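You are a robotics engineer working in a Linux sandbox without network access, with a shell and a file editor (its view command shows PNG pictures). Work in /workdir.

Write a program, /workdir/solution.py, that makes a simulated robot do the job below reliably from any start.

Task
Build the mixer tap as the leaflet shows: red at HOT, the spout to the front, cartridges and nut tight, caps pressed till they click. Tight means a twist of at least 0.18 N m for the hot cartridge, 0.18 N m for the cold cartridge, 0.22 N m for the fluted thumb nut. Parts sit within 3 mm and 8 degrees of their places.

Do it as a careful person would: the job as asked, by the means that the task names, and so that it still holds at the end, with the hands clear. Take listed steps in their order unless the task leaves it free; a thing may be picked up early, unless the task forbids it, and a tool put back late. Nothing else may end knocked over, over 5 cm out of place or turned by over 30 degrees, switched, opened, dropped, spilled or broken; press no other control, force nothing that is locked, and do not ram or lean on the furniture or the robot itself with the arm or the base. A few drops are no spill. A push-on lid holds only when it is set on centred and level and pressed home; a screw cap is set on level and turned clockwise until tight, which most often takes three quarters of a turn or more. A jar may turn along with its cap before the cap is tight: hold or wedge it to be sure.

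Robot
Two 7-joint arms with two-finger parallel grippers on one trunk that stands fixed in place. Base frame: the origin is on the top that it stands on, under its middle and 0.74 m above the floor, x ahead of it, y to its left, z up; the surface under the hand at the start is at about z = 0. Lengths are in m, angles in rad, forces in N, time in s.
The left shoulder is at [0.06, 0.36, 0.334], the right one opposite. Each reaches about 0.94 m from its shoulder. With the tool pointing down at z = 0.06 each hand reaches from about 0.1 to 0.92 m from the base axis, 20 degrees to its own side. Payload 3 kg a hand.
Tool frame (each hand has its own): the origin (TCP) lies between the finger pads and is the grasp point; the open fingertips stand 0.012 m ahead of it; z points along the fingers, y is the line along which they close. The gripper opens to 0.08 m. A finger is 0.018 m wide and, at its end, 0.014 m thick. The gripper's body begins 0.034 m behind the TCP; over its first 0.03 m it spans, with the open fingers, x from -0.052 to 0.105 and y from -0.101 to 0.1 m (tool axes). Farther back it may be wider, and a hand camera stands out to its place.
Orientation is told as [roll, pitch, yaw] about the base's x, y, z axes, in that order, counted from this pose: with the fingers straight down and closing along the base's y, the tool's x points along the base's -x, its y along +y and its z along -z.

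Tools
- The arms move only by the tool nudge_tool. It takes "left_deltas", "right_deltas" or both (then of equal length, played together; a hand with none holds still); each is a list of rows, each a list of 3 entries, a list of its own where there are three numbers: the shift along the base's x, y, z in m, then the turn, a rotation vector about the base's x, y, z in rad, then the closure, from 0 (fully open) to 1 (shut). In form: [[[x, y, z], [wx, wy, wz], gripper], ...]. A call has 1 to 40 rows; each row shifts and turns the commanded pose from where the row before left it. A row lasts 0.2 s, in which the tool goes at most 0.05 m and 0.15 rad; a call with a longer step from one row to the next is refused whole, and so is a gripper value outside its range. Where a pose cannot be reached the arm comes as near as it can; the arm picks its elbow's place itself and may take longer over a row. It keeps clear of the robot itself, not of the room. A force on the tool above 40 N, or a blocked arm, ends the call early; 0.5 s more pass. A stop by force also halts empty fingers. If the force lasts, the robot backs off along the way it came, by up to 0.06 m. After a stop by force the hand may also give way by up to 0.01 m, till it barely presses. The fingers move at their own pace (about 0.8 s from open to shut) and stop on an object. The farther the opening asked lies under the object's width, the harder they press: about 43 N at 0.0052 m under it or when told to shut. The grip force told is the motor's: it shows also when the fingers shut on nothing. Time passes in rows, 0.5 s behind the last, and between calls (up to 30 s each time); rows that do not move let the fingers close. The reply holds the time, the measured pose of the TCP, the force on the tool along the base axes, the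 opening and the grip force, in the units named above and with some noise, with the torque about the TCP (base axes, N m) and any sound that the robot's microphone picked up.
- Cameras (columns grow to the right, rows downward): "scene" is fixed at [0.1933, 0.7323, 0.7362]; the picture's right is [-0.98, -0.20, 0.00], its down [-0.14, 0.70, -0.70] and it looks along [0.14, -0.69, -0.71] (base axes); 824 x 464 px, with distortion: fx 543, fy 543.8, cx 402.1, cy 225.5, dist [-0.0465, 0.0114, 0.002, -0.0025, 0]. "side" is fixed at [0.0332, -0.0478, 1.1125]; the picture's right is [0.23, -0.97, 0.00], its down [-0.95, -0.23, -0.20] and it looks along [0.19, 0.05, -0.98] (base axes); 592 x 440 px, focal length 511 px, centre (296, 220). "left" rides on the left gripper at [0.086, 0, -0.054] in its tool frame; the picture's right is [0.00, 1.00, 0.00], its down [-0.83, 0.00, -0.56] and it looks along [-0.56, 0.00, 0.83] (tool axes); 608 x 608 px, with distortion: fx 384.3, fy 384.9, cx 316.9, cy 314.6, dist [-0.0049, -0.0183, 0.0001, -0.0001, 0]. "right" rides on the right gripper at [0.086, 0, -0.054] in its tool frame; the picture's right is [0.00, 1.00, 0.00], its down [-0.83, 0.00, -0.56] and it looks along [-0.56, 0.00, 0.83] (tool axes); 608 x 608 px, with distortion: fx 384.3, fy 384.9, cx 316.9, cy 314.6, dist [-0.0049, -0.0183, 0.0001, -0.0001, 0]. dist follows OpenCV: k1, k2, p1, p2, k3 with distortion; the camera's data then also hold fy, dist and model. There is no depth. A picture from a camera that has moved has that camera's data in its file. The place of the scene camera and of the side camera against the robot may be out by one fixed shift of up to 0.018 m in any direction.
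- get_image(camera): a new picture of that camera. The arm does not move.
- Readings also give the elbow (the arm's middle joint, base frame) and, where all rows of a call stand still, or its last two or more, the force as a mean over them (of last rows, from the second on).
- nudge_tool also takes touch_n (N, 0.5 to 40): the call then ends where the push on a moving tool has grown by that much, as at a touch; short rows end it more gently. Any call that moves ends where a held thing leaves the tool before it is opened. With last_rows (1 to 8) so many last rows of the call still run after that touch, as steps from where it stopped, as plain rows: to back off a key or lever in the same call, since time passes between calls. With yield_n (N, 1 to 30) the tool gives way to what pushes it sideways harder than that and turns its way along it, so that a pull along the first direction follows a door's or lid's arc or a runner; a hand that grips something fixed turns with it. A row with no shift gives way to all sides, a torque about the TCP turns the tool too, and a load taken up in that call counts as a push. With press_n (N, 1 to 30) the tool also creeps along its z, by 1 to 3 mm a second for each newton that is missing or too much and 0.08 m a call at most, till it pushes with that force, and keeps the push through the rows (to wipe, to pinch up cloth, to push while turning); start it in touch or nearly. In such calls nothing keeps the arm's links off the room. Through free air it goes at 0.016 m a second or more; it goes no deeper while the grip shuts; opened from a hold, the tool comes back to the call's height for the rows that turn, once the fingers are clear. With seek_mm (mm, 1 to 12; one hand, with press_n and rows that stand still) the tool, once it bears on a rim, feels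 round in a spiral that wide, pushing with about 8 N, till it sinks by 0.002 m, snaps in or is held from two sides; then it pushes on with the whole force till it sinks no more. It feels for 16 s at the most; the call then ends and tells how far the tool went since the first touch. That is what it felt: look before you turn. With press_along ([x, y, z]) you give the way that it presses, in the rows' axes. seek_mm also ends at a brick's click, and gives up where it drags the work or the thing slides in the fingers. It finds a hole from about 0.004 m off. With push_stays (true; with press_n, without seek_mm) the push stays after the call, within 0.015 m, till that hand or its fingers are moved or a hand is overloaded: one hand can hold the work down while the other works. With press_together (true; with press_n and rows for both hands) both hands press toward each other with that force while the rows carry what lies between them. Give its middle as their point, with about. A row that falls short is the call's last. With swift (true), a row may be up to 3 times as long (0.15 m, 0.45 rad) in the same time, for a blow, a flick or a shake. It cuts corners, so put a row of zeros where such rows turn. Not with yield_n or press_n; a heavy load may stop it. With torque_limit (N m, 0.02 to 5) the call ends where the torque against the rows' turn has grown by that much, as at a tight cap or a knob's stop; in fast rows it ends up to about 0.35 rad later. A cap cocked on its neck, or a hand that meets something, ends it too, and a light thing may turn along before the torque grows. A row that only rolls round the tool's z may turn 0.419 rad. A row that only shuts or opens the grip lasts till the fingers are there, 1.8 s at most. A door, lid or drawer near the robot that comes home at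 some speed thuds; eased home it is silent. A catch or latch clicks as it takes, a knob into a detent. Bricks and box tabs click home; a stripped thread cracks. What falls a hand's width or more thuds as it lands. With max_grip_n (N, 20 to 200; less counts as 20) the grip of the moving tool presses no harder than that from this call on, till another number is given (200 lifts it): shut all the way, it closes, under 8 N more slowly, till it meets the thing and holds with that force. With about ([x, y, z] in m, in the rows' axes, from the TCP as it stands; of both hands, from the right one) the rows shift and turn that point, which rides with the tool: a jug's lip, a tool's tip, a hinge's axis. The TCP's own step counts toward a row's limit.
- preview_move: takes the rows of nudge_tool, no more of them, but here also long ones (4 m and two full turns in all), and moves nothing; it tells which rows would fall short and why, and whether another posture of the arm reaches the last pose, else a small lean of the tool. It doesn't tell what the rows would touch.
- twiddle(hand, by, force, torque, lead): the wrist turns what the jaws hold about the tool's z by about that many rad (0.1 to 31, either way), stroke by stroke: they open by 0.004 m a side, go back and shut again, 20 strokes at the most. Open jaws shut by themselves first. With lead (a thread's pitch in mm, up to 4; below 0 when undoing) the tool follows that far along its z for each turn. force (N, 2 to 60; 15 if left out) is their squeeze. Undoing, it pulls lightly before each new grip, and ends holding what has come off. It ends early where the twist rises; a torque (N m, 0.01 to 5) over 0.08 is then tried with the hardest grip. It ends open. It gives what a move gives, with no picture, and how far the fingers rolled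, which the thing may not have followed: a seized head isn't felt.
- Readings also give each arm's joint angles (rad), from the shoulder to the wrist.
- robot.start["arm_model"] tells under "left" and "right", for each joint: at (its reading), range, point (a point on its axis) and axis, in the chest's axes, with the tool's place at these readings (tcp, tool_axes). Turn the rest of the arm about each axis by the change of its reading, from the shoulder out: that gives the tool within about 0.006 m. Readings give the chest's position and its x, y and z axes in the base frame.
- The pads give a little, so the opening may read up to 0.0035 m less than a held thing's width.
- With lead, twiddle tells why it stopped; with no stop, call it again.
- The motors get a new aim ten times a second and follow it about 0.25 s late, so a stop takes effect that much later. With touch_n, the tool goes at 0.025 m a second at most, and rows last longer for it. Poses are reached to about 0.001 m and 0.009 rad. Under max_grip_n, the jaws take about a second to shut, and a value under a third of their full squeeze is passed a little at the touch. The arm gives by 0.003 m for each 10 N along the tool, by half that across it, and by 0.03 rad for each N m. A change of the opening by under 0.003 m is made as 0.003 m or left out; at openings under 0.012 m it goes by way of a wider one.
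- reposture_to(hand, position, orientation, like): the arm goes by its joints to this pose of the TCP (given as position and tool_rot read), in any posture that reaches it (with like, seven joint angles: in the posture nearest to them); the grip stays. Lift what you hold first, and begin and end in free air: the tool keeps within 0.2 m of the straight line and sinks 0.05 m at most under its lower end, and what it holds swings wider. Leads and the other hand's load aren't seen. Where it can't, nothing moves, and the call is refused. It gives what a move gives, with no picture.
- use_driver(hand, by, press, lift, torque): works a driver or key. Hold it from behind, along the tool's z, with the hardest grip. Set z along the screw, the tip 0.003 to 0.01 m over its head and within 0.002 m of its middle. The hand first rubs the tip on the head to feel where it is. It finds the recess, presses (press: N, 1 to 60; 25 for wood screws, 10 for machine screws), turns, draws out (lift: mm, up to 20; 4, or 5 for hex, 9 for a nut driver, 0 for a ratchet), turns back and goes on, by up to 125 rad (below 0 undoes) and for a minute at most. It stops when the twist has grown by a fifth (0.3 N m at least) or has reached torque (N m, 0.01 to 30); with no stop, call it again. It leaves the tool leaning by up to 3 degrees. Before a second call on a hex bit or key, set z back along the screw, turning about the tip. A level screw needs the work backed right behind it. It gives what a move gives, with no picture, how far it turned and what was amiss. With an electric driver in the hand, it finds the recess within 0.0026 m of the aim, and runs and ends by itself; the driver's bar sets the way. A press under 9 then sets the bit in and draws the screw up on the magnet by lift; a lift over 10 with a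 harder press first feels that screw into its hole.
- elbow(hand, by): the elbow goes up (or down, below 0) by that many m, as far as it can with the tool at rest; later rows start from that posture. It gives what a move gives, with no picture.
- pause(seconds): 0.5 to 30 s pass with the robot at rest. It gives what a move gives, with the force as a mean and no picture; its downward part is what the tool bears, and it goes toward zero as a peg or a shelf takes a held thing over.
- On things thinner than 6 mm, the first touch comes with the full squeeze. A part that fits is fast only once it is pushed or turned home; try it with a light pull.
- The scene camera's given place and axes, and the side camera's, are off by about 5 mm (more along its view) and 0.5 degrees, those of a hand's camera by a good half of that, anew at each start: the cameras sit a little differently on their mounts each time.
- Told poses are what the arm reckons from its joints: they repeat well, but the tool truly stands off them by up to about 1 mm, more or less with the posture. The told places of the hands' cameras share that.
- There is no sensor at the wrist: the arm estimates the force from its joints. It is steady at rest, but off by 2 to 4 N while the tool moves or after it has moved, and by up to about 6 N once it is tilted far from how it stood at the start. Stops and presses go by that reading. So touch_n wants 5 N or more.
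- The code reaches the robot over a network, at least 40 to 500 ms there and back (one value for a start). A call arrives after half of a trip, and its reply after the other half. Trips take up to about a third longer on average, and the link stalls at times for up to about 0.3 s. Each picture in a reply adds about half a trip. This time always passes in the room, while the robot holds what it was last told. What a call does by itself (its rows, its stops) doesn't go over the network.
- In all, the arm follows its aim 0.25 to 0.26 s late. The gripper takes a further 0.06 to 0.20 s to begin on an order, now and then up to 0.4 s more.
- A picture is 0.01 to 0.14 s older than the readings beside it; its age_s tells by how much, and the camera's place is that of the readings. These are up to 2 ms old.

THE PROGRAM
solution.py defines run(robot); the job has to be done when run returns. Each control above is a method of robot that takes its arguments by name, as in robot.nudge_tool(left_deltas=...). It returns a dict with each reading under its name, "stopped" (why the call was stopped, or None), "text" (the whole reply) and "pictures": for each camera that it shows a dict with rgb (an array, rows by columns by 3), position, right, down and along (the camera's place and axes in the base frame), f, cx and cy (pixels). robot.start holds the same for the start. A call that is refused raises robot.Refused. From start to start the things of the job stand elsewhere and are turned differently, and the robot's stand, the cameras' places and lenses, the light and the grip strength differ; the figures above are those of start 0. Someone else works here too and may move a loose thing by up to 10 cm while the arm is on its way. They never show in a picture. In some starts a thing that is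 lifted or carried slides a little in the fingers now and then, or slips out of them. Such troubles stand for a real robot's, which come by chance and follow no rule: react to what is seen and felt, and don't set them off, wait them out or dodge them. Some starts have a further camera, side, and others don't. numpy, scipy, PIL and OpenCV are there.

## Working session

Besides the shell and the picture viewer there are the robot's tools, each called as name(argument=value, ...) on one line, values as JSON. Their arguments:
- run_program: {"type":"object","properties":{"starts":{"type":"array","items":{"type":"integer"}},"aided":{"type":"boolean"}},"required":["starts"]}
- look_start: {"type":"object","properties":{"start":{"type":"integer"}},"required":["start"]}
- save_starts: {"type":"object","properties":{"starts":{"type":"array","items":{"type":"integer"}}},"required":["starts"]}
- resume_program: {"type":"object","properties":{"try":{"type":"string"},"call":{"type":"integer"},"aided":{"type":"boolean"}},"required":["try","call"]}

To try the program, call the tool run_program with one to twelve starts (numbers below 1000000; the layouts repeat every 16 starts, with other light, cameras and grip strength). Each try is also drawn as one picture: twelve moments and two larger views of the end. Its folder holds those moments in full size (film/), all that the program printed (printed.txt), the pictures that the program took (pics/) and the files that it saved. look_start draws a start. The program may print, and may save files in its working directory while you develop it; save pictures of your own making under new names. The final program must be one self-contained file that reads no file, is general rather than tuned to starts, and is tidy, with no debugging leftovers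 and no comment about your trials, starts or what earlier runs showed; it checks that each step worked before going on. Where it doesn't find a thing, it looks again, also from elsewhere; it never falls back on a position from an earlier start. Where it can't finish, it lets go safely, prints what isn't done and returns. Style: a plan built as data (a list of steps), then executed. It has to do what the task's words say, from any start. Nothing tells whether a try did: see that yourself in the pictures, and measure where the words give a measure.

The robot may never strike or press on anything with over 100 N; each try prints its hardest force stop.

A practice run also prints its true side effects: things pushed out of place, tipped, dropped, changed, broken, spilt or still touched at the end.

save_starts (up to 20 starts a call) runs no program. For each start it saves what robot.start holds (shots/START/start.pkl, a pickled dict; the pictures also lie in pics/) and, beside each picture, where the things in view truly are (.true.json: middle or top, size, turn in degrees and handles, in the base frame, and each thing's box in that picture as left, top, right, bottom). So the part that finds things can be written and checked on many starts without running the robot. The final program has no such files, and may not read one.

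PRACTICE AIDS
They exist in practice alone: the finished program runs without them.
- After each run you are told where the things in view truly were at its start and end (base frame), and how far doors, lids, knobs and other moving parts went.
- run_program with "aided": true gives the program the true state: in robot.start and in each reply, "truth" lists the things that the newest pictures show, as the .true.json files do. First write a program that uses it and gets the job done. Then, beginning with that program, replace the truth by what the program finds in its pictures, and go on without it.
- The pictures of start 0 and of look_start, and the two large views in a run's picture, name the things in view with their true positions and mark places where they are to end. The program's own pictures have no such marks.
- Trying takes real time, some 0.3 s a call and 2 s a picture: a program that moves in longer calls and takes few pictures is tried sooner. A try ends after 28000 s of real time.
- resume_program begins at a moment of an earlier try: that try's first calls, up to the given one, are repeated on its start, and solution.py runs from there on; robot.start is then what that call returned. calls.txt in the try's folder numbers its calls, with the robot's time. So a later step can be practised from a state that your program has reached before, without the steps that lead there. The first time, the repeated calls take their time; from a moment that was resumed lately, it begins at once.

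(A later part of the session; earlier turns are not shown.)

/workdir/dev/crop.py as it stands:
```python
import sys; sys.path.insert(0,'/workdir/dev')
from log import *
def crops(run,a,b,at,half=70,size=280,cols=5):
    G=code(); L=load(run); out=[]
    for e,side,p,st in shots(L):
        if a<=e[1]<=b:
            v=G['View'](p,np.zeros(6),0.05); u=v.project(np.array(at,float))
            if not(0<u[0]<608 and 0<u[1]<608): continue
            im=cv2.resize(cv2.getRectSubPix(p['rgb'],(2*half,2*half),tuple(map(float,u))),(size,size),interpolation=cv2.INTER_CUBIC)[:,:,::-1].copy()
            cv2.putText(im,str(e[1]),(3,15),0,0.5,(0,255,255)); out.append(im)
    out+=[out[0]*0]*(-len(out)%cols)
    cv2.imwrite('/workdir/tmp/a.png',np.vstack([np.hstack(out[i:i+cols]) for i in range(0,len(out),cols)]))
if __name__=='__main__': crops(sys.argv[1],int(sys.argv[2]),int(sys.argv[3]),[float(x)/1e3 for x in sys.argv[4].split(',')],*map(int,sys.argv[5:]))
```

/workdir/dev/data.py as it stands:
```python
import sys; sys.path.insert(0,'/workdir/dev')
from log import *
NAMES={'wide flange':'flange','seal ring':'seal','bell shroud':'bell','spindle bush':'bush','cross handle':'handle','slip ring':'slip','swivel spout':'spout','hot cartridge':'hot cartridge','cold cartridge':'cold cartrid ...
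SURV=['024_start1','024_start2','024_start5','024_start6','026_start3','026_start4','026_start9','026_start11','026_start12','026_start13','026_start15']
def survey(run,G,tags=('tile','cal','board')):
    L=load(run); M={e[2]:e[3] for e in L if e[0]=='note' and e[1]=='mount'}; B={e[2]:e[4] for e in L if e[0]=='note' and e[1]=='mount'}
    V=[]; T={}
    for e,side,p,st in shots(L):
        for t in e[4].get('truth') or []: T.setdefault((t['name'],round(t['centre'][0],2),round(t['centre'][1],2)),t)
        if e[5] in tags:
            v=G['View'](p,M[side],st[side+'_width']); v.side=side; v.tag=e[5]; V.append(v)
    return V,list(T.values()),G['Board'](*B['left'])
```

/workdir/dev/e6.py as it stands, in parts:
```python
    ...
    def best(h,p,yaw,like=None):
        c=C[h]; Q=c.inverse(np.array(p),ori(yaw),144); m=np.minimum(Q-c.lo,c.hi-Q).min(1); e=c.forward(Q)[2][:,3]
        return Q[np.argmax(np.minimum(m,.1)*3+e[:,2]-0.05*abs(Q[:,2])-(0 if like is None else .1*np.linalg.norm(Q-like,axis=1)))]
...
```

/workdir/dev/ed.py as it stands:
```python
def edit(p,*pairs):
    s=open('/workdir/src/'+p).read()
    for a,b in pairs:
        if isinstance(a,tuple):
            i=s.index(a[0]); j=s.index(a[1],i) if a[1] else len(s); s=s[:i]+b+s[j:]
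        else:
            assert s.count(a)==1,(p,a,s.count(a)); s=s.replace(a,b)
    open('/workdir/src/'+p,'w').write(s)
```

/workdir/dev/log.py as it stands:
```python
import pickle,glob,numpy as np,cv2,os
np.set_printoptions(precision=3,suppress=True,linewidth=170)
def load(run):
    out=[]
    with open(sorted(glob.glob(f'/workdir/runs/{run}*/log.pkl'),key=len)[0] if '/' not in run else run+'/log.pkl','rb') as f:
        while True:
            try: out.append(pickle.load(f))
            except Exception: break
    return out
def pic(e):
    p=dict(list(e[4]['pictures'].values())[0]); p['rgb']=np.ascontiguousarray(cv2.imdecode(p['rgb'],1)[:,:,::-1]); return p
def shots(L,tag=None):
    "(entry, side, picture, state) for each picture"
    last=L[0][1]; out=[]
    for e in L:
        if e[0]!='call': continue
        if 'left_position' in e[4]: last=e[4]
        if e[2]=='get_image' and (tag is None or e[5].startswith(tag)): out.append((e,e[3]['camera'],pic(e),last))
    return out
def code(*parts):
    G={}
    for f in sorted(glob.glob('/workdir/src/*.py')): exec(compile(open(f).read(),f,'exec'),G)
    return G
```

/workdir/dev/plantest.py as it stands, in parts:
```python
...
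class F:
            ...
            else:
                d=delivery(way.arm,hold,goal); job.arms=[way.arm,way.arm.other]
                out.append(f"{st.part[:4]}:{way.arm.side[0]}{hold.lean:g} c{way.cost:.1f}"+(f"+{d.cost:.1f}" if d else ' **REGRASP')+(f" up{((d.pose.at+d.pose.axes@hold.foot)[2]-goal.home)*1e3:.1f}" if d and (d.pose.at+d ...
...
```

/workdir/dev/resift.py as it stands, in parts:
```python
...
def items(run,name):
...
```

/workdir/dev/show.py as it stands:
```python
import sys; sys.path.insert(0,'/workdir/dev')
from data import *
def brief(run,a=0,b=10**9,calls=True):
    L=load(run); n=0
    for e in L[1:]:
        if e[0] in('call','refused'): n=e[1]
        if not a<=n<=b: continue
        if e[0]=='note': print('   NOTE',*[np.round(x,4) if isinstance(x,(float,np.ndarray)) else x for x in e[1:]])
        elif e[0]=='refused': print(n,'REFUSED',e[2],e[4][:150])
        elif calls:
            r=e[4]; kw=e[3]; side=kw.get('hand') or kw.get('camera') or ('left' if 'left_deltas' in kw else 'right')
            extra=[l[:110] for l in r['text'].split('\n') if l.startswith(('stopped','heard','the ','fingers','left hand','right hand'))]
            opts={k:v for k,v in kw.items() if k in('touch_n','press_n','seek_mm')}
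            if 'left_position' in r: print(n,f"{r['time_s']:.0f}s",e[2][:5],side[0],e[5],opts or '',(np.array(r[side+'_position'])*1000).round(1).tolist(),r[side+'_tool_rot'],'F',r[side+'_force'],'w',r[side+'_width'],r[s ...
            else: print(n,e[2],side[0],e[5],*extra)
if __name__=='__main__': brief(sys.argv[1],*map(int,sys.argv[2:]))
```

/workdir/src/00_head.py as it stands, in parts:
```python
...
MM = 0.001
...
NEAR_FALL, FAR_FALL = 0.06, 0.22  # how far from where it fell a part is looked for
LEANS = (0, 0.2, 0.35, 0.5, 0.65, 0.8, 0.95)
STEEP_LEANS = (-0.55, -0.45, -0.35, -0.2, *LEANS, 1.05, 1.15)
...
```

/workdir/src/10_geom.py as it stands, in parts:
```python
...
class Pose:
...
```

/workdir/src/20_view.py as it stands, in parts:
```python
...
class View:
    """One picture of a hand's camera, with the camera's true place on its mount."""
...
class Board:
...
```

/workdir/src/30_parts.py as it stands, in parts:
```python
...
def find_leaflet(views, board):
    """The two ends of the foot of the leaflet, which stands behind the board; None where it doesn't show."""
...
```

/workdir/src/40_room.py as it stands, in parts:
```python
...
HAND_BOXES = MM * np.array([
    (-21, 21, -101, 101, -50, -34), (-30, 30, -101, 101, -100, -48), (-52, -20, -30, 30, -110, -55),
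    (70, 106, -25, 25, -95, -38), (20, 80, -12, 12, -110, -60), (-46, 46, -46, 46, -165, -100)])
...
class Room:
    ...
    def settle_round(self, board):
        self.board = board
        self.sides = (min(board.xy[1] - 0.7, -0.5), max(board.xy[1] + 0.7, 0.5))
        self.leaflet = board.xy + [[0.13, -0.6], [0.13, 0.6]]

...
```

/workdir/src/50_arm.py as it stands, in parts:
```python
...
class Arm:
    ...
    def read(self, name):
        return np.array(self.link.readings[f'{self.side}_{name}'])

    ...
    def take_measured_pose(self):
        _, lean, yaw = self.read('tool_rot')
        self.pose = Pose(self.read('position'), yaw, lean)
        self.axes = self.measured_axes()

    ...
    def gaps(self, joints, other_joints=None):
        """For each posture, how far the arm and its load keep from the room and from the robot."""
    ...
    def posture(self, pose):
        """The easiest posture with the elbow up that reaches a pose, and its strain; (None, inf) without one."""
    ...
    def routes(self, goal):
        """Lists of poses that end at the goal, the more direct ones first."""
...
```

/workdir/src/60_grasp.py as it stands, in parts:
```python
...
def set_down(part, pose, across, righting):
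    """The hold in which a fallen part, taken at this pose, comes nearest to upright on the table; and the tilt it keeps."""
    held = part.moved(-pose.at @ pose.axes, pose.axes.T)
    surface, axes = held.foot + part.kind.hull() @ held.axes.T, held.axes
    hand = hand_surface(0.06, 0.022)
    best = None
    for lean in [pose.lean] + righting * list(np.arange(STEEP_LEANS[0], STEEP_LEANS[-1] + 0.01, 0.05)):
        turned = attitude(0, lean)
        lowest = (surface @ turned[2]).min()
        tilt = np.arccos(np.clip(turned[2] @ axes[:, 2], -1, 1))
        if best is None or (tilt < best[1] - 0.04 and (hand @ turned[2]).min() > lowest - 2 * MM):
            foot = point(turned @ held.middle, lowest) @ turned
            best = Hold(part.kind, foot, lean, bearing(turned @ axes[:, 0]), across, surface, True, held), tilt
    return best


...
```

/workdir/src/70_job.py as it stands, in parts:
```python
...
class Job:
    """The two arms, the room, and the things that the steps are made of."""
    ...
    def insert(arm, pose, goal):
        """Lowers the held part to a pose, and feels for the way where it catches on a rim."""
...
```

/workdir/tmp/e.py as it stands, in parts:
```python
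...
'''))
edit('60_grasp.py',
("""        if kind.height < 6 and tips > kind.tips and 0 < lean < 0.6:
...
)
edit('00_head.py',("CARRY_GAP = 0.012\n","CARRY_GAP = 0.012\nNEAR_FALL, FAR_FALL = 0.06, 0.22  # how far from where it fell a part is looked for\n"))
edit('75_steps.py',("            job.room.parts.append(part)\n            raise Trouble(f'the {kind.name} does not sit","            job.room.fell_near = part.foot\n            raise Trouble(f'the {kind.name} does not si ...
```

```bash
cd /workdir; ls; ls tries 2>/dev/null | tail -12; python dev/show.py 036_start8 232 256
```

```text
__pycache__
dev
pics
runs
shots
solution.py
src
start0
tmp
232 536s repos r tile  [259.3, -78.2, 243.5] [0.0, 0.204, -1.007] F [-0.4, 0.4, 1.5] w 0.0 21.1
233 get_image r tile
234 543s repos r tile  [285.3, -137.0, 158.0] [0.005, 0.2, 0.78] F [-1.3, 0.8, 1.2] w 0.0 20.7
235 get_image r tile
236 547s repos r tile  [319.7, -145.8, 154.6] [0.0, 0.049, 2.581] F [-0.5, 0.6, -0.2] w 0.0 21.3
237 get_image r tile
238 553s repos r tile  [276.4, -102.6, 155.0] [0.002, 0.046, -1.017] F [0.0, -0.1, 0.7] w 0.0 21.1
239 get_image r tile
   NOTE sift cold cartridge 0.9424 0.9555 [ 0.293 -0.13   0.026] 0.0 [ 0.293 -0.13   0.   ] [[-0.189  0.982  0.   ]
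 [-0.982 -0.189  0.   ]
 [ 0.     0.     1.   ]]
   NOTE plan cold cartridge right {'at': array([ 0.293, -0.13 ,  0.026]), 'yaw': np.float64(-6.997044059960955), 'lean': 0} 0.049 0.2521 False
240 558s nudge r tile  [276.5, -102.6, 155.0] [0.002, 0.046, -1.015] F [0.1, -0.1, 0.7] w 0.0491 0.0
241 559s repos r tile  [293.8, -130.1, 160.0] [0.002, -0.002, -0.711] F [-1.5, -0.1, 0.0] w 0.0491 0.0
242 preview_move r tile
243 563s nudge r tile {'touch_n': 8} [293.6, -129.7, 80.9] [0.002, -0.004, -0.715] F [-0.3, -0.3, 1.2] w 0.0491 0.0
244 get_image r pre cold cartridge
   NOTE pre cold cartridge [ 0.293 -0.13   0.   ] -1.7611 [ 0.293 -0.13   0.   ] -1.7611 0.3278 0.8121
245 565s nudge r pre cold cartridge  [293.5, -129.4, 71.3] [0.002, -0.004, -0.715] F [-0.3, -0.9, 0.3] w 0.0491 0.0
246 568s nudge r pre cold cartridge {'touch_n': 6} [293.3, -130.0, 25.4] [0.002, -0.003, -0.714] F [-0.7, 0.2, 0.8] w 0.0491 0.0
247 569s nudge r pre cold cartridge  [293.3, -129.9, 25.4] [0.002, -0.003, -0.714] F [-0.6, 0.3, 0.8] w 0.0281 26.7
248 preview_move r carry cold cartridge
249 574s nudge r carry cold cartridge  [366.3, 38.0, 89.4] [-0.039, -0.005, -0.693] F [-15.0, -22.3, 25.8] w 0.0246 27.6
250 576s nudge r insert cold cartridge {'touch_n': 6} [365.7, 36.5, 90.6] [-0.056, -0.01, -0.695] F [-6.2, -10.2, 8.9] w 0.0218 27.1 stopped in row 4 (right hand): the force on the tool passed its limit at 40 N (the readings are from after the
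251 577s nudge r insert cold cartridge {'touch_n': 9} [365.4, 35.9, 91.4] [-0.051, -0.009, -0.698] F [-3.5, -7.8, 5.0] w 0.0215 27.5 stopped in row 4 (right hand): the force on the tool changed by as much as was asked; the commanded pose now l
252 584s nudge r insert cold cartridge {'press_n': 10, 'seek_mm': 4} [362.0, 23.4, 88.2] [0.003, 0.009, -0.679] F [0.6, -10.4, 8.8] w 0.0078 27.1 the right tool went since the first touch: [-0.0035, -0.0123, -0.0035]
   NOTE trouble set the cold cartridge on the cold seat the cold cartridge slipped out of the right hand
   NOTE step set the cold cartridge on the cold seat
253 586s nudge r insert cold cartridge  [361.9, 23.4, 88.1] [0.002, 0.009, -0.679] F [-0.7, -1.2, 0.1] w 0.0371 0.0
254 587s nudge r insert cold cartridge  [360.1, 26.2, 122.6] [0.0, 0.016, -0.679] F [-0.5, 1.1, 0.1] w 0.0367 0.2
255 588s nudge r insert cold cartridge  [367.2, 44.4, 156.9] [-0.002, 0.014, -0.677] F [0.8, -0.2, -0.7] w 0.0367 0.0
256 592s repos r tile  [439.0, -387.6, 654.4] [0.003, 0.002, -0.075] F [-0.2, -0.6, -1.1] w 0.0367 0.1
```

```bash
cd /workdir; python dev/show.py 036_start8 190 232 | cut -c1-220; python dev/crop.py 036_start8 233 244 293,-130,25 60
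```

```text
190 439s nudge r tighten {'touch_n': 8} [159.2, -62.6, 87.0] [0.0, 0.002, 0.365] F [-0.4, -0.5, 1.4] w 0.0359 0.2
191 get_image r pre cold cartridge
   NOTE pre cold cartridge [ 0.159 -0.063  0.006] 1.4137 [ 0.158 -0.06   0.006] 1.4137 0.3599 0.8
192 440s nudge r pre cold cartridge  [158.2, -60.0, 76.8] [0.0, 0.002, 0.365] F [-0.6, -1.0, 0.4] w 0.0359 0.2
193 443s nudge r pre cold cartridge {'touch_n': 6} [158.8, -59.4, 31.3] [0.0, 0.002, 0.365] F [-1.3, 0.0, 0.7] w 0.0359 0.0
194 445s nudge r pre cold cartridge  [158.8, -59.5, 31.4] [0.0, 0.002, 0.365] F [-1.5, -0.1, 0.8] w 0.0246 27.0
195 preview_move r carry cold cartridge
196 448s nudge r carry cold cartridge  [264.5, -8.8, 37.6] [-0.003, 0.001, 0.012] F [-0.6, -1.3, 0.2] w 0.0324 0.0
   NOTE drop cold cartridge 7 21
197 450s nudge r carry cold cartridge  [264.4, -8.7, 37.7] [-0.001, 0.001, 0.012] F [-0.6, -1.6, 0.4] w 0.0 21.7
   NOTE trouble set the cold cartridge on the cold seat the cold cartridge slipped out of the right hand
   NOTE step set the cold cartridge on the cold seat
198 452s nudge r carry cold cartridge  [263.8, -8.5, 160.1] [-0.001, 0.001, 0.012] F [0.0, 1.6, -0.2] w 0.0 20.9
199 454s repos r tile  [254.4, -26.6, 249.5] [0.002, 0.348, 1.049] F [0.1, -0.5, 0.5] w 0.0 21.6
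200 get_image r tile
201 458s repos r tile  [354.1, -36.3, 232.0] [-0.002, 0.049, 2.843] F [-1.7, -0.3, 0.0] w 0.0 21.2
202 get_image r tile
203 465s repos r tile  [222.1, 31.4, 243.5] [0.002, 0.201, -0.756] F [-1.2, -0.1, 0.7] w 0.0 21.0
204 get_image r tile
205 472s repos r tile  [439.2, -387.6, 654.5] [0.003, 0.002, -0.071] F [0.0, 0.5, 0.7] w 0.0 21.0
206 477s repos l tile  [213.0, 43.1, 141.2] [0.0, 0.052, -1.117] F [0.9, 0.0, 0.5] w 0.0374 0.0
207 get_image l tile
208 480s repos l tile  [201.8, -4.6, 140.7] [-0.005, 0.049, 0.677] F [0.7, -0.1, 0.2] w 0.0374 0.0
209 get_image l tile
210 487s repos l tile  [257.2, 21.3, 140.8] [0.003, 0.049, -2.922] F [-1.2, -0.4, -0.1] w 0.0374 0.0
211 get_image l tile
   NOTE sift cold cartridge 0.84 0.9076 [0.226 0.013 0.013] 90.0 [ 0.242 -0.007  0.013] [[-0.    -0.779 -0.626]
 [ 0.    -0.626  0.779]
 [-1.     0.     0.   ]]
   NOTE plan cold cartridge left {'at': array([0.231, 0.007, 0.017]), 'yaw': np.float64(5.389379127817699), 'lean': np.float64(-0.35)} 0.034 1.4697 True
212 491s nudge l tile  [257.2, 21.4, 140.8] [0.003, 0.049, -2.92] F [-1.2, -0.4, -0.2] w 0.0335 0.1
213 495s repos l tile  [231.9, 7.4, 160.2] [0.005, -0.349, -0.897] F [0.4, 1.2, 1.2] w 0.0335 0.1
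214 preview_move l tile
215 500s nudge l tile {'touch_n': 8} [231.4, 7.4, 72.6] [0.005, -0.349, -0.897] F [0.9, -1.1, 0.0] w 0.0335 0.1
216 501s nudge l tile  [231.6, 7.6, 73.9] [0.005, -0.349, -0.897] F [0.8, -1.0, -0.5] w 0.0335 0.0
217 505s nudge l tile {'touch_n': 6} [230.8, 6.6, 18.1] [0.005, -0.349, -0.899] F [-0.1, -0.7, 0.8] w 0.0335 0.1
218 506s nudge l tile  [230.8, 6.7, 18.2] [0.005, -0.349, -0.897] F [-0.1, -0.8, 0.9] w 0.0281 27.0
219 preview_move l carry cold cartridge
220 511s nudge l carry cold cartridge  [294.0, -131.6, 26.9] [-0.005, 1.047, -0.709] F [0.5, -0.7, -1.8] w 0.0281 27.0
221 513s nudge l insert cold cartridge {'touch_n': 6} [294.6, -131.4, 23.0] [-0.005, 1.046, -0.707] F [1.5, -0.6, -1.6] w 0.0281 27.3 stopped in row 4 (left hand): the force on the tool changed by as much as was asked; t
222 514s nudge l insert cold cartridge {'touch_n': 9} [295.0, -131.8, 22.7] [0.002, 1.044, -0.695] F [1.6, -0.8, 4.0] w 0.0281 27.2 stopped in row 3 (left hand): the force on the tool changed by as much as was asked; the
   NOTE in cold cartridge 0.0033 0.0
223 516s nudge l insert cold cartridge  [294.9, -131.9, 22.9] [-0.007, 1.045, -0.7] F [-0.7, -0.5, 1.1] w 0.0339 0.1
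224 517s nudge l insert cold cartridge  [294.6, -131.1, 58.5] [-0.009, 1.047, -0.703] F [-0.6, -2.1, 0.1] w 0.0339 0.0
225 518s nudge l insert cold cartridge  [294.1, -132.0, 74.2] [-0.009, 1.047, -0.703] F [0.5, -2.1, -0.8] w 0.0339 0.1
226 519s nudge l insert cold cartridge  [294.8, -131.6, 159.0] [-0.009, 1.047, -0.703] F [0.3, -1.6, -2.3] w 0.0339 0.1
227 523s repos l tile  [343.7, 613.0, 654.1] [-0.002, -0.004, 0.726] F [0.6, -1.8, 0.6] w 0.0339 0.1
228 525s repos r tile  [301.5, -115.5, 249.9] [-0.005, 0.497, 0.788] F [0.3, 0.5, 1.1] w 0.0 21.0
229 get_image r tile
230 529s repos r tile  [370.4, -176.5, 232.1] [-0.003, 0.047, 2.59] F [0.0, 0.4, 0.5] w 0.0 21.5
231 get_image r tile
232 536s repos r tile  [259.3, -78.2, 243.5] [0.0, 0.204, -1.007] F [-0.4, 0.4, 1.5] w 0.0 21.1
```

View /workdir/tmp/a.png

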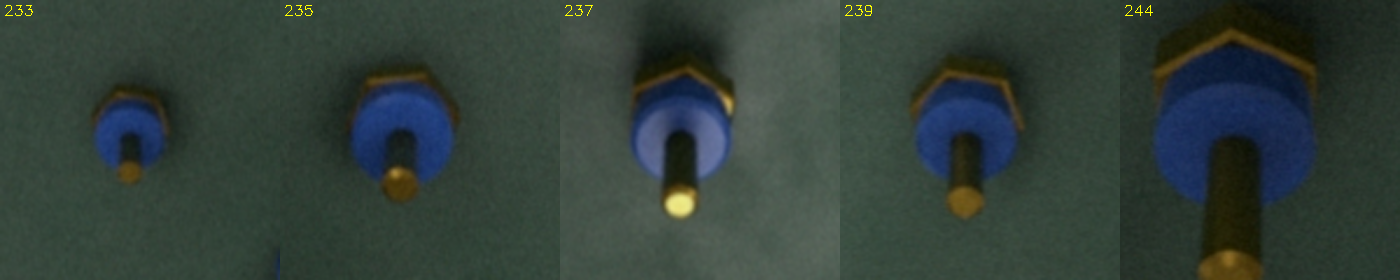

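```bash
cd /workdir; cat dev/log.py | head -40; cat dev/show.py; python - <<'E'
import sys; sys.path.insert(0,'dev')
from log import *
L=load('036_start8')
for i in (239,244,246,247,249,250,252,254,257,258,259,260):
    e=L[i]; r=e[1] if isinstance(e[1],dict) else e[2]
    print(i,[type(x) for x in e])
    break
E
```

```text
import pickle,glob,numpy as np,cv2,os
np.set_printoptions(precision=3,suppress=True,linewidth=170)
def load(run):
    out=[]
    with open(sorted(glob.glob(f'/workdir/runs/{run}*/log.pkl'),key=len)[0] if '/' not in run else run+'/log.pkl','rb') as f:
        while True:
            try: out.append(pickle.load(f))
            except Exception: break
    return out
def pic(e):
    p=dict(list(e[4]['pictures'].values())[0]); p['rgb']=np.ascontiguousarray(cv2.imdecode(p['rgb'],1)[:,:,::-1]); return p
def shots(L,tag=None):
    "(entry, side, picture, state) for each picture"
    last=L[0][1]; out=[]
    for e in L:
        if e[0]!='call': continue
        if 'left_position' in e[4]: last=e[4]
        if e[2]=='get_image' and (tag is None or e[5].startswith(tag)): out.append((e,e[3]['camera'],pic(e),last))
    return out
def code(*parts):
    G={}
    for f in sorted(glob.glob('/workdir/src/*.py')): exec(compile(open(f).read(),f,'exec'),G)
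    return G
import sys; sys.path.insert(0,'/workdir/dev')
from data import *
def brief(run,a=0,b=10**9,calls=True):
    L=load(run); n=0
    for e in L[1:]:
        if e[0] in('call','refused'): n=e[1]
        if not a<=n<=b: continue
        if e[0]=='note': print('   NOTE',*[np.round(x,4) if isinstance(x,(float,np.ndarray)) else x for x in e[1:]])
        elif e[0]=='refused': print(n,'REFUSED',e[2],e[4][:150])
        elif calls:
            r=e[4]; kw=e[3]; side=kw.get('hand') or kw.get('camera') or ('left' if 'left_deltas' in kw else 'right')
            extra=[l[:110] for l in r['text'].split('\n') if l.startswith(('stopped','heard','the ','fingers','left hand','right hand'))]
            opts={k:v for k,v in kw.items() if k in('touch_n','press_n','seek_mm')}
            if 'left_position' in r: print(n,f"{r['time_s']:.0f}s",e[2][:5],side[0],e[5],opts or '',(np.array(r[side+'_position'])*1000).round(1).tolist(),r[side+'_tool_rot'],'F',r[side+'_force'],'w',r[side+'_width'],r[side+'_grip_force'],*extra)
            else: print(n,e[2],side[0],e[5],*extra)
if __name__=='__main__': brief(sys.argv[1],*map(int,sys.argv[2:]))
239 [<class 'str'>, <class 'str'>, <class 'str'>]
```

```bash
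cd /workdir; python - <<'E'
import sys; sys.path.insert(0,'dev')
from log import *
L=load('036_start8')
for e in L:
    if e[0]=='call' and e[1] in (191,239,244,249,252,257,258,259,260,261):
        r=e[4]
        print(e[1],e[2],[(t['name'][:18],np.round(np.array(t.get('middle',t.get('top')))*1000,1).tolist(),{k:v for k,v in t.items() if 'turn' in k or 'tilt' in k}) for t in r.get('truth',[]) if 'cartr' in t['name'] or 'seal' in t['name']])
    if e[0]=='call' and e[1]==249:
        rows=e[3]['right_deltas']; print(np.round(np.cumsum([x[0] for x in rows],0)*1000+[293.3,-129.9,25.4],1)); print(e[4]['text'])
E
```

```text
Traceback (most recent call last):
  File "<stdin>", line 7, in <module>
TypeError: unsupported operand type(s) for *: 'NoneType' and 'int'
```

```bash
cd /workdir; python dev/show.py 036_start8 256 345 | grep -v "tile" | cut -c1-250
```

```text
   NOTE sift cold cartridge 0.8172 0.8338 [ 0.349 -0.078  0.013] 90.0 [ 0.354 -0.053  0.013] [[-0.     0.979 -0.205]
 [-0.    -0.205 -0.979]
 [-1.     0.     0.   ]]
   NOTE plan cold cartridge right {'at': array([ 0.352, -0.065,  0.026]), 'yaw': np.float64(1.3637737353616437), 'lean': np.float64(0.2)} 0.034 1.6686 True
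277 preview_move r carry cold cartridge
278 646s nudge r carry cold cartridge  [369.0, -145.4, 46.6] [0.003, 0.539, 0.85] F [0.0, 0.8, 0.0] w 0.0 21.3 stopped in row 6 (right hand): the held thing left the tool; the commanded pose is now the measured one
   NOTE trouble set the cold cartridge on the cold seat the cold cartridge slipped out of the right hand
   NOTE step set the cold cartridge on the cold seat
279 648s nudge r carry cold cartridge  [368.9, -145.7, 160.6] [0.002, 0.538, 0.852] F [1.5, -0.1, -0.5] w 0.0 21.1
   NOTE sift cold cartridge 0.8936 0.8018 [ 0.358 -0.112  0.013] 90.0 [ 0.369 -0.089  0.013] [[-0.     0.91  -0.414]
 [-0.    -0.414 -0.91 ]
 [-1.     0.     0.   ]]
   NOTE plan cold cartridge right {'at': array([ 0.362, -0.105,  0.017]), 'yaw': np.float64(1.144328912096568), 'lean': np.float64(-0.35)} 0.046 0.9598 True
299 preview_move r carry cold cartridge
300 704s nudge r carry cold cartridge  [386.4, -275.7, 25.6] [0.007, 1.05, 0.354] F [0.3, 0.0, 0.3] w 0.0281 27.5
301 706s nudge r insert cold cartridge {'touch_n': 6} [386.5, -275.4, 22.5] [0.004, 1.047, 0.354] F [0.3, 0.6, 2.2] w 0.0281 26.2 stopped in row 4 (right hand): the force on the tool changed by as much as was asked; the commanded pose now l
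302 707s nudge r insert cold cartridge {'touch_n': 9} [386.3, -275.2, 22.0] [0.005, 1.04, 0.356] F [-1.9, 2.0, 6.4] w 0.0281 27.0 stopped in row 3 (right hand): the force on the tool changed by as much as was asked; the commanded pose now l
   NOTE in cold cartridge 0.0026 0.0
303 709s nudge r insert cold cartridge  [386.4, -275.1, 22.4] [-0.002, 1.045, 0.351] F [0.4, 1.2, 4.2] w 0.0339 0.0
304 710s nudge r insert cold cartridge  [386.3, -275.2, 59.8] [-0.005, 1.049, 0.347] F [0.8, 0.8, 0.8] w 0.0339 0.2
305 711s nudge r insert cold cartridge  [386.2, -275.4, 73.8] [-0.005, 1.049, 0.345] F [0.6, 0.4, 0.3] w 0.0339 0.1
306 712s nudge r insert cold cartridge  [386.0, -275.4, 160.4] [0.0, 1.049, 0.351] F [0.6, 0.5, -0.6] w 0.0339 0.0
   NOTE sift cold cartridge 0.9235 0.9487 [ 0.386 -0.275  0.026] 0.0 [ 0.386 -0.275  0.   ] [[-0.486  0.874  0.   ]
 [-0.874 -0.486  0.   ]
 [ 0.     0.     1.   ]]
   NOTE plan cold cartridge right {'at': array([ 0.386, -0.275,  0.026]), 'yaw': np.float64(-6.267511966489882), 'lean': 0} 0.049 0.0691 False
323 get_image r pre cold cartridge
   NOTE pre cold cartridge [ 0.386 -0.275  0.   ] -2.0787 [ 0.386 -0.275  0.   ] -2.0787 0.3454 0.8301
324 755s nudge r pre cold cartridge  [385.7, -275.3, 70.9] [-0.002, 0.0, 0.018] F [-0.5, 0.5, 1.6] w 0.0491 0.1
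325 758s nudge r pre cold cartridge {'touch_n': 6} [386.0, -275.0, 25.1] [-0.002, 0.0, 0.018] F [-0.5, 0.3, 0.7] w 0.0491 0.1
326 760s nudge r pre cold cartridge  [385.9, -275.1, 25.2] [-0.002, -0.002, 0.018] F [-0.6, 0.0, 0.4] w 0.0246 26.8
327 preview_move r carry cold cartridge
328 767s nudge r carry cold cartridge  [371.5, 43.6, 87.9] [0.0, -0.002, 0.707] F [-0.6, -5.9, 14.2] w 0.0082 26.9
   NOTE trouble set the cold cartridge on the cold seat the cold cartridge slipped out of the right hand
   NOTE step set the cold cartridge on the cold seat
329 768s nudge r carry cold cartridge  [370.0, 42.7, 153.6] [0.002, -0.004, 0.705] F [0.0, -0.5, -0.2] w 0.0082 26.9
   NOTE sift cold cartridge 0.3124 0.3321 [0.329 0.048 0.02 ] 74.724045 [0.305 0.044 0.013] [[ 0.157  0.268  0.951]
 [-0.986 -0.005  0.164]
 [ 0.049 -0.963  0.264]]
```

```bash
cd /workdir; cat dev/ed.py; cat dev/data.py | head -40; sed -i 's/delivery(way.arm,hold,goal)/delivery(way.arm,hold,goal,[])/' dev/plantest.py; python - <<'E'
import sys; sys.path.insert(0,'dev')
from ed import edit
edit('40_room.py',('(-52, -20, -30, 30, -110, -55)','(-52, -20, -30, 30, -110, -44)'))
edit('00_head.py',('LEANS = (0, 0.2, 0.35, 0.5, 0.65, 0.8, 0.95)','LEANS = (0, 0.2, 0.35, 0.5, 0.65, 0.8, 0.92)'))
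edit('60_grasp.py',("""        if best is None or (tilt < best[1] - 0.04 and (hand @ turned[2]).min() > lowest - 2 * MM):
""","""        fall = MM + lowest - (hand @ turned[2]).min()  # what it falls when the hand is as low as it goes
        if best is None or (tilt < best[1] - 0.04 and fall < (0 if tilt > 1.2 else 3 * MM)):
"""))
E
time OMP_NUM_THREADS=1 python dev/plantest.py 2>&1 | cut -c1-520
```

```text
< truncated: earlier output is in /tmp/bash_jobs.1000/8aa38279cdcb/stdout >
l0.92 c0.1+0.3 3s | hot :l0.92 c2.3+0.3 2s | cold:l0.5 c1.1+0.0 3s | bell:l0.5 c0.1+0.2 6s | bell:l0 c0.0+0.0 1s | bush:l0 c0.0+0.9 3s | bush:l0 c0.0+0.7 2s | hand:l0 c0.0+0.3 0s | hand:l0 c0.0+0.0 0s | red :l0.5 c0.0+0.6 5s | blue:l0 c0.0+0.5 2s | slip:l0.92 c0.1+0.6 up31.3 6s | spou:l0.5 c0.2+0.5 1s | slip:r0.8 c0.1+0.8 5s | nut:l0 c0.0+0.0 2s
024_start2 [ 0.37 -0.03] flan:l0 c0.0+0.8 2s | flan:l0.8 c2.6+0.8 5s | seal:r0.2 c4.8+0.3 4s | seal:l0 c0.0+0.3 3s | hot :r0.2 c1.0+0.1 2s | cold:r0 c1.1+0.0 1s | bell:r0 c0.0+0.0 1s | bell:r0 c0.0+0.0 1s | bush:l0 c0.0+0.8 2s | bush:r0.65 c0.4+0.8 6s | hand:r0 c0.0+0.0 0s | hand:r0 c0.0+0.1 0s | red :r0 c0.0+0.5 2s | blue:r0 c0.1+0.4 2s | slip:r0.2 c0.1+0.5 up10.4 5s | spou:r0 c0.2+0.2 0s | slip:r0.2 c0.2+0.5 4s | nut:l0 c0.0+0.0 2s
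024_start5 [0.37 0.17] flan:l0 c0.0+0.9 3s | flan:l0.65 c0.3+0.8 7s | seal:l0.65 c0.1+0.6 3s | seal:l0 c0.0+0.3 2s | hot :l0.92 c0.7+0.1 2s | cold:l0 c0.4+0.0 1s | bell:l0 c0.0+0.4 1s | bell:l0 c0.0+0.0 1s | bush:r0 c0.0+0.7 7s | **bush NONE [0.18 0.32 0.  ] | hand:r0 c3.0+0.0 1s | hand:l0.5 c0.5+0.1 1s | red :l0 c0.0+0.9 3s | blue:l0 c0.0+0.4 2s | slip:l0.92 c0.1+0.6 up31.3 5s | spou:r0 c0.1+0.0 0s | slip:l0 c0.0+0.5 4s | nut:l0 c0.0+0.0 1s
024_start6 [ 0.37 -0.23] flan:r0 c0.0+0.7 2s | flan:r0.92 c0.7+0.8 7s | seal:r0 c0.0+0.3 2s | **seal NONE [ 0.15 -0.47  0.02] | hot :r0 c0.3+0.0 1s | cold:r0.65 c0.5+0.4 2s | bell:r0 c0.0+0.0 1s | bell:r0.2 c0.0+0.1 2s | bush:l0 c0.0+0.7 2s | bush:l0 c0.0+0.7 3s | hand:l0 c0.0+0.0 0s | hand:l0.65 c0.2+0.4 1s | red :l0 c0.4+0.5 3s | blue:r0.2 c0.0+0.5 3s | slip:r0 c0.0+0.7 up10.4 3s | spou:l0 c0.4+0.0 0s | slip:r0.5 c0.1+0.5 5s | nut:r0.2 c0.3+0.1 2s
026_start3 [0.37 0.07] flan:r0.2 c0.5+0.7 6s | flan:r0 c0.0+0.7 2s | seal:l0.35 c0.2+0.4 5s | seal:r0 c0.9+0.3 4s | hot :r0.5 c0.9+0.0 3s | cold:r0.65 c1.3+0.2 3s | bell:r0 c0.0+0.0 1s | bell:l0 c0.0+0.0 1s | bush:l0 c0.0+0.7 2s | bush:l0 c0.0+0.7 2s | hand:l0.92 c1.1+0.1 1s | hand:r0.8 c0.1+0.0 1s | red :l0 c0.0+0.6 2s | blue:l0 c0.0+0.5 2s | slip:r0.35 c0.2+0.3 up20.9 7s | spou:r0.2 c0.5+0.0 0s | slip:r0.65 c0.3+0.6 6s | nut:r0 c0.0+0.0 1s
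026_start4 [ 0.37 -0.03] flan:r0 c0.0+0.7 2s | flan:r0 c0.0+0.7 2s | seal:r0 c0.0+0.3 1s | seal:l0.2 c0.5+0.3 5s | hot :r0 c0.3+0.0 1s | cold:r0.65 c1.3+0.2 3s | bell:l0 c0.0+0.0 1s | bell:r0.92 c0.1+0.2 4s | bush:r0 c0.0+0.7 2s | bush:r0 c0.0+0.7 2s | hand:l0.65 c0.4+0.1 1s | hand:l0 c0.0+0.0 0s | red :r0 c0.0+0.4 3s | blue:r0 c0.0+0.4 1s | slip:r0 c0.0+0.7 up10.4 3s | spou:r0 c0.1+0.1 0s | slip:r0.65 c0.1+0.6 4s | nut:l0 c0.0+0.0 2s
026_start9 [0.37 0.07] flan:l0 c0.3+0.7 4s | flan:l0.35 c0.3+0.7 7s | seal:l0.8 c0.3+0.5 4s | seal:l0 c0.0+0.3 1s | hot :l0.65 c0.4+0.2 3s | cold:l0 c1.2+0.0 2s | bell:l0 c0.0+0.0 1s | bell:l0 c0.0+0.0 1s | bush:l0 c0.0+0.7 2s | bush:l0 c0.0+0.7 3s | hand:l0 c0.0+0.0 0s | hand:l0.92 c3.1+0.1 1s | red :l0 c0.0+0.4 2s | blue:l0 c0.0+0.4 2s | slip:r0.35 c0.2+0.5 up20.9 8s | spou:r0.2 c0.3+0.2 0s | slip:r0.8 c0.1+0.8 7s | nut:r0 c0.0+0.0 1s
026_start11 [ 0.37 -0.13] flan:r0 c0.0+0.8 3s | flan:r0 c0.0+0.7 2s | seal:r0 c0.0+0.3 2s | seal:r0.8 c0.7+0.5 5s | hot :r0 c0.4+0.1 1s | cold:r0.92 c1.7+0.2 2s | bell:r0 c0.0+0.1 1s | bell:l0 c0.0+0.0 2s | bush:l0 c0.0+0.7 3s | bush:r0.92 c0.0+0.8 3s | hand:l0.65 c0.2+0.1 1s | hand:r0 c0.3+0.1 0s | red :r0 c0.0+0.5 3s | blue:r0.35 c0.0+0.6 4s | slip:r0 c0.0+0.6 up10.4 3s | spou:r0 c0.0+0.0 0s | slip:r0.92 c0.7+0.7 4s | nut:l0 c0.0+0.0 2s
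026_start12 [0.37 0.27] flan:r0 c0.0+0.7 4s | flan:l0 c0.0+0.7 2s | seal:r0.2 c0.1+0.3 5s | seal:l0.35 c0.1+0.3 4s | hot :l0.5 c0.8+0.1 2s | cold:l0 c0.8+0.0 1s | bell:l0.2 c0.0+0.1 2s | bell:l0 c0.0+0.0 1s | bush:l0.2 c0.1+0.8 4s | bush:l0 c0.3+0.8 3s | hand:l0 c0.0+1.8 0s | hand:l0 c0.0+0.1 0s | red :l0.2 c0.1+0.5 3s | blue:l0 c0.0+0.5 2s | slip:l0.92 c0.1 **REGRASP 4s | spou:l0.65 c0.9+1.3 up4.2 1s | slip:r0 c0.0+0.5 4s | nut:l0.65 c0.6+0.3 6s
026_start13 [ 0.37 -0.13] flan:r0 c0.0+0.7 3s | flan:r0 c0.0+0.7 2s | seal:r0.65 c0.4+0.4 6s |
Still running in the background as job /tmp/bash_jobs.1000/8aa38279cdcb (pid 10145).
```

```bash
cd /workdir; cat dev/fake.py; python dev/notes.py 036_start2 | grep -n -i "trouble\|step" | cut -c1-200 | tail -30
```

```text
import sys,pickle,numpy as np,runpy
from scipy.spatial.transform import Rotation as Rot
class Fake:
    class Refused(Exception): pass
    def __init__(s,n): s.start=pickle.load(open(f'/workdir/shots/{n}/start.pkl','rb')); s.s=dict(s.start); s.s.pop('pictures')
    def reposture_to(s,hand,position,orientation,like):
        s.s=dict(s.s); s.s[hand+'_position']=position; s.s[hand+'_tool_rot']=orientation; s.s[hand+'_joint angles']=like
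        if VERB: print('   rp',hand,np.round(position,3),np.round(orientation,2),np.round(like,2))
        return s.s
    def get_image(s,camera): return {'pictures':{camera:s.start['pictures'][camera]}}
VERB=len(sys.argv)>2
if __name__=='__main__':
    import os; os.chdir('/workdir/tmp')
    G={}; exec(open('/workdir/solution.py').read(),G)
    for n in map(int,sys.argv[1].split(',')):
        f=Fake(n); my=(f.start['left_position'][1]+f.start['right_position'][1])/2
        G['spot_board']=lambda v,t:G['Board'](np.array([.37,my]),0.0)
        G['fit_mount_and_board']=lambda vs,b:(np.zeros(6),b)
        G['run'](f)
2:55 TROUBLE the flange slipped out of the right hand
5:78 TROUBLE the flange slipped out of the left hand
13:141 TROUBLE the jaws did not close on the flange as they should
19:183 TROUBLE the jaws did not close on the flange as they should
24:213 TROUBLE the left arm finds no clear way
26:213 TROUBLE the left arm finds no clear way
28:213 TROUBLE the left arm finds no clear way
30:214 TROUBLE the left arm finds no clear way
```

```bash
cd /workdir; grep -o "^[0-9]*_start[0-9]*\|\*\*[^|]*\|[a-z]*:[lr][0-9.]* c[0-9.]* \*\*REGRASP" /tmp/bash_jobs.1000/8aa38279cdcb/stdout | tr '\n' ' '; echo; python dev/show.py 036_start2 196 216 | cut -c1-260
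```

```text
024_start1 024_start2 024_start5 **bush NONE [0.18 0.32 0.  ]  024_start6 **seal NONE [ 0.15 -0.47  0.02]  026_start3 026_start4 026_start9 026_start11 026_start12 slip:l0.92 c0.1 **REGRASP 026_start13 026_start15 
196 424s repos l tile  [565.3, 512.7, 140.2] [-0.003, 0.197, -1.532] F [0.6, 1.2, 0.8] w 0.0707 0.1
197 get_image l tile
   NOTE sift flange 1.1249 0.9786 [0.566 0.5   0.005] 180.0 [0.566 0.5   0.009] [[-0.117  0.993  0.   ]
 [ 0.993  0.117  0.   ]
 [ 0.     0.    -1.   ]]
   NOTE plan flange left {'at': array([0.566, 0.5  , 0.016]), 'yaw': np.float64(3.259233192601476), 'lean': np.float64(-0.45)} 0.071 0.0596 True
198 427s nudge l tile  [565.3, 512.7, 140.2] [-0.003, 0.197, -1.531] F [0.5, 1.2, 1.0] w 0.0707 0.1
199 430s repos l tile  [566.4, 500.9, 160.0] [0.002, -0.448, -3.023] F [0.5, 0.3, -0.5] w 0.0707 0.1
200 preview_move l tile
201 434s nudge l tile {'touch_n': 8} [566.6, 500.5, 70.9] [0.0, -0.45, -3.023] F [0.9, -0.4, 0.4] w 0.0707 0.1
202 436s nudge l tile  [566.2, 500.4, 47.1] [0.0, -0.45, -3.021] F [-0.8, 0.8, 1.0] w 0.0707 0.1
203 438s nudge l tile {'touch_n': 6} [566.3, 500.3, 15.0] [0.0, -0.45, -3.023] F [0.4, -0.1, 0.2] w 0.0707 0.1
204 440s nudge l tile  [566.4, 500.2, 15.2] [0.0, -0.449, -3.023] F [0.4, -0.2, 0.3] w 0.0512 35.9
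205 preview_move l carry flange
206 446s nudge l carry flange  [559.5, 488.0, 31.8] [-0.007, 1.148, -1.576] F [0.4, 2.8, 0.4] w 0.0512 36.2
207 448s nudge l insert flange {'touch_n': 6} [559.4, 488.1, 28.8] [-0.004, 1.143, -1.574] F [0.2, 2.5, 2.6] w 0.0512 36.4 stopped in row 4 (left hand): the force on the tool changed by as much as was asked; the commanded pose now li
208 450s nudge l insert flange {'touch_n': 9} [559.6, 488.7, 27.8] [0.0, 1.131, -1.571] F [-0.8, 3.1, 10.8] w 0.0512 35.7
   NOTE in flange 0.0018 0.0002
209 452s nudge l insert flange  [559.6, 488.3, 27.7] [0.0, 1.129, -1.573] F [0.6, 2.3, 1.4] w 0.0589 0.0
210 453s nudge l insert flange  [559.9, 488.6, 65.8] [0.007, 1.15, -1.565] F [0.9, 2.7, 1.2] w 0.0589 0.1
211 454s nudge l insert flange  [559.9, 487.6, 80.9] [0.007, 1.15, -1.565] F [1.0, 3.0, 0.6] w 0.0589 0.0
212 455s nudge l insert flange  [559.8, 487.8, 160.4] [0.007, 1.148, -1.565] F [0.7, 3.6, 0.2] w 0.0589 0.0
   NOTE plan flange left {'at': array([0.56 , 0.5  , 0.025]), 'yaw': np.float64(4.71238898038469), 'lean': np.float64(-0.2)} 0.071 0.4308 True
213 457s nudge l insert flange  [560.1, 488.2, 159.8] [0.009, 1.152, -1.564] F [1.0, 3.4, 0.6] w 0.071 0.0
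   NOTE trouble set the flange on the hot seat the left arm finds no clear way
   NOTE step set the flange on the hot seat
   NOTE plan flange left {'at': array([0.56 , 0.502, 0.026]), 'yaw': np.float64(4.71238898038469), 'lean': np.float64(0.0)} 0.071 0.0013 True
   NOTE trouble set the flange on the hot seat the left arm finds no clear way
   NOTE step set the flange on the hot seat
   NOTE plan flange left {'at': array([0.56 , 0.5  , 0.026]), 'yaw': np.float64(4.71238898038469), 'lean': np.float64(0.2)} 0.071 0.5878 True
   NOTE trouble set the flange on the hot seat the left arm finds no clear way
   NOTE step set the flange on the hot seat
   NOTE plan flange left {'at': array([0.56 , 0.5  , 0.025]), 'yaw': np.float64(1.5707963267948963), 'lean': np.float64(0.2)} 0.071 0.4393 True
214 461s nudge l insert flange  [560.1, 488.2, 159.8] [0.009, 1.152, -1.564] F [0.7, 3.3, 0.4] w 0.071 0.0
   NOTE trouble set the flange on the hot seat the left arm finds no clear way
```

```bash
cd /workdir; cat > tmp/t4.py <<'E'
import sys; sys.path.insert(0,'/workdir/dev')
from plantest import *
run='036_start2'
L=load(run)
f=F(); f.start=L[0][1]
job=Job(f)
m=[e for e in L if e[0]=='note' and e[1]=='mount'][0]
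B=Board(np.array(m[4][0]),m[4][1]); job.room.settle_round(B)
V=[View(p,np.zeros(6),0.08) for e,s,p,st in shots(L,'tile')][:8]
lf=find_leaflet(V,B); print(B.xy,lf,job.room.sides)
job.room.leaflet=lf
job.link.readings=[e for e in L if e[0]=='call' and e[1]==213][0][4]
for a in job.arms: a.take_measured_pose(); a.board=B
arm=[a for a in job.arms if a.side=='left'][0]
goal=Pose(np.array([.56,.502,.16]),4.712,0.0)
print(arm.read('joint angles'), arm.gaps(arm.read('joint angles')))
for route in arm.routes(goal):
    ps=[arm.read('joint angles')]+[arm.posture(p)[0] for p in route]
    if any(p is None for p in ps): print('none',[p is None for p in ps]); continue
    print([[ (round(g.min(),3),int(g.argmin()),round(g[0],3),round(g[-1],3)) for g in arm.gaps(np.linspace(s,e,25))] for s,e in zip(ps,ps[1:])])
    print(np.round(ps[1],2))
E
python tmp/t4.py
```

```text
[ 0.369 -0.03 ] [[ 0.595 -0.176]
 [ 0.607  0.242]] (np.float64(-0.7296627014064665), np.float64(0.6703372985935334))
[ 1.386  1.265 -1.286  2.361  0.12   0.585 -1.442] (np.float64(0.04), np.float64(0.09925456628725493))
[[(np.float64(-0.045), 12, np.float64(0.04), np.float64(0.04)), (np.float64(0.099), 0, np.float64(0.099), np.float64(0.309))]]
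[-0.28  0.19  0.    2.33 -0.    0.63 -1.85]
[[(np.float64(-0.019), 11, np.float64(0.04), np.float64(0.04)), (np.float64(0.099), 0, np.float64(0.099), np.float64(0.277))], [(np.float64(0.04), 0, np.float64(0.04), np.float64(0.04)), (np.float64(0.277), 0, np.float64(0.277), np.float64(0.309))]]
[-0.06  0.14 -0.07  2.33 -0.85  0.79 -1.06]
none [False, True, False]
[[(np.float64(0.009), 9, np.float64(0.04), np.float64(0.04)), (np.float64(0.099), 0, np.float64(0.099), np.float64(0.197))], [(np.float64(0.04), 0, np.float64(0.04), np.float64(0.04)), (np.float64(0.197), 0, np.float64(0.197), np.float64(0.309))]]
[-0.3  -0.37  0.03  2.5   0.01  1.02 -0.01]
[[(np.float64(0.04), 0, np.float64(0.04), np.float64(0.04)), (np.float64(0.099), 0, np.float64(0.099), np.float64(0.231))], [(np.float64(0.04), 0, np.float64(0.04), np.float64(0.04)), (np.float64(0.231), 0, np.float64(0.231), np.float64(0.254))], [(np.float64(0.04), 0, np.float64(0.04), np.float64(0.04)), (np.float64(0.254), 0, np.float64(0.254), np.float64(0.309))]]
[ 0.62  0.04 -0.53  2.26 -1.18  1.35 -0.88]
[[(np.float64(0.04), 0, np.float64(0.04), np.float64(0.04)), (np.float64(0.099), 0, np.float64(0.099), np.float64(0.231))], [(np.float64(0.04), 0, np.float64(0.04), np.float64(0.04)), (np.float64(0.197), 24, np.float64(0.231), np.float64(0.197))], [(np.float64(0.04), 0, np.float64(0.04), np.float64(0.04)), (np.float64(0.197), 0, np.float64(0.197), np.float64(0.309))]]
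[ 0.62  0.04 -0.53  2.26 -1.18  1.35 -0.88]
[[(np.float64(0.009), 9, np.float64(0.04), np.float64(0.04)), (np.float64(0.099), 0, np.float64(0.099), np.float64(0.197))], [(np.float64(0.04), 0, np.float64(0.04), np.float64(0.04)), (np.float64(0.197), 0, np.float64(0.197), np.float64(0.254))], [(np.float64(0.04), 0, np.float64(0.04), np.float64(0.04)), (np.float64(0.254), 0, np.float64(0.254), np.float64(0.309))]]
[-0.3  -0.37  0.03  2.5   0.01  1.02 -0.01]
[[(np.float64(0.04), 0, np.float64(0.04), np.float64(0.04)), (np.float64(0.099), 0, np.float64(0.099), np.float64(0.231))], [(np.float64(0.04), 0, np.float64(0.04), np.float64(0.04)), (np.float64(0.197), 24, np.float64(0.231), np.float64(0.197))], [(np.float64(0.04), 0, np.float64(0.04), np.float64(0.04)), (np.float64(0.197), 0, np.float64(0.197), np.float64(0.254))], [(np.float64(0.04), 0, np.float64(0.04), np.float64(0.04)), (np.float64(0.254), 0, np.float64(0.254), np.float64(0.309))]]
[ 0.62  0.04 -0.53  2.26 -1.18  1.35 -0.88]
[[(np.float64(0.039), 8, np.float64(0.04), np.float64(0.04)), (np.float64(0.099), 0, np.float64(0.099), np.float64(0.195))], [(np.float64(0.04), 0, np.float64(0.04), np.float64(0.04)), (np.float64(0.195), 0, np.float64(0.195), np.float64(0.309))]]
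[-0.33 -0.39  0.03  1.63  0.01  1.9  -0.01]
```

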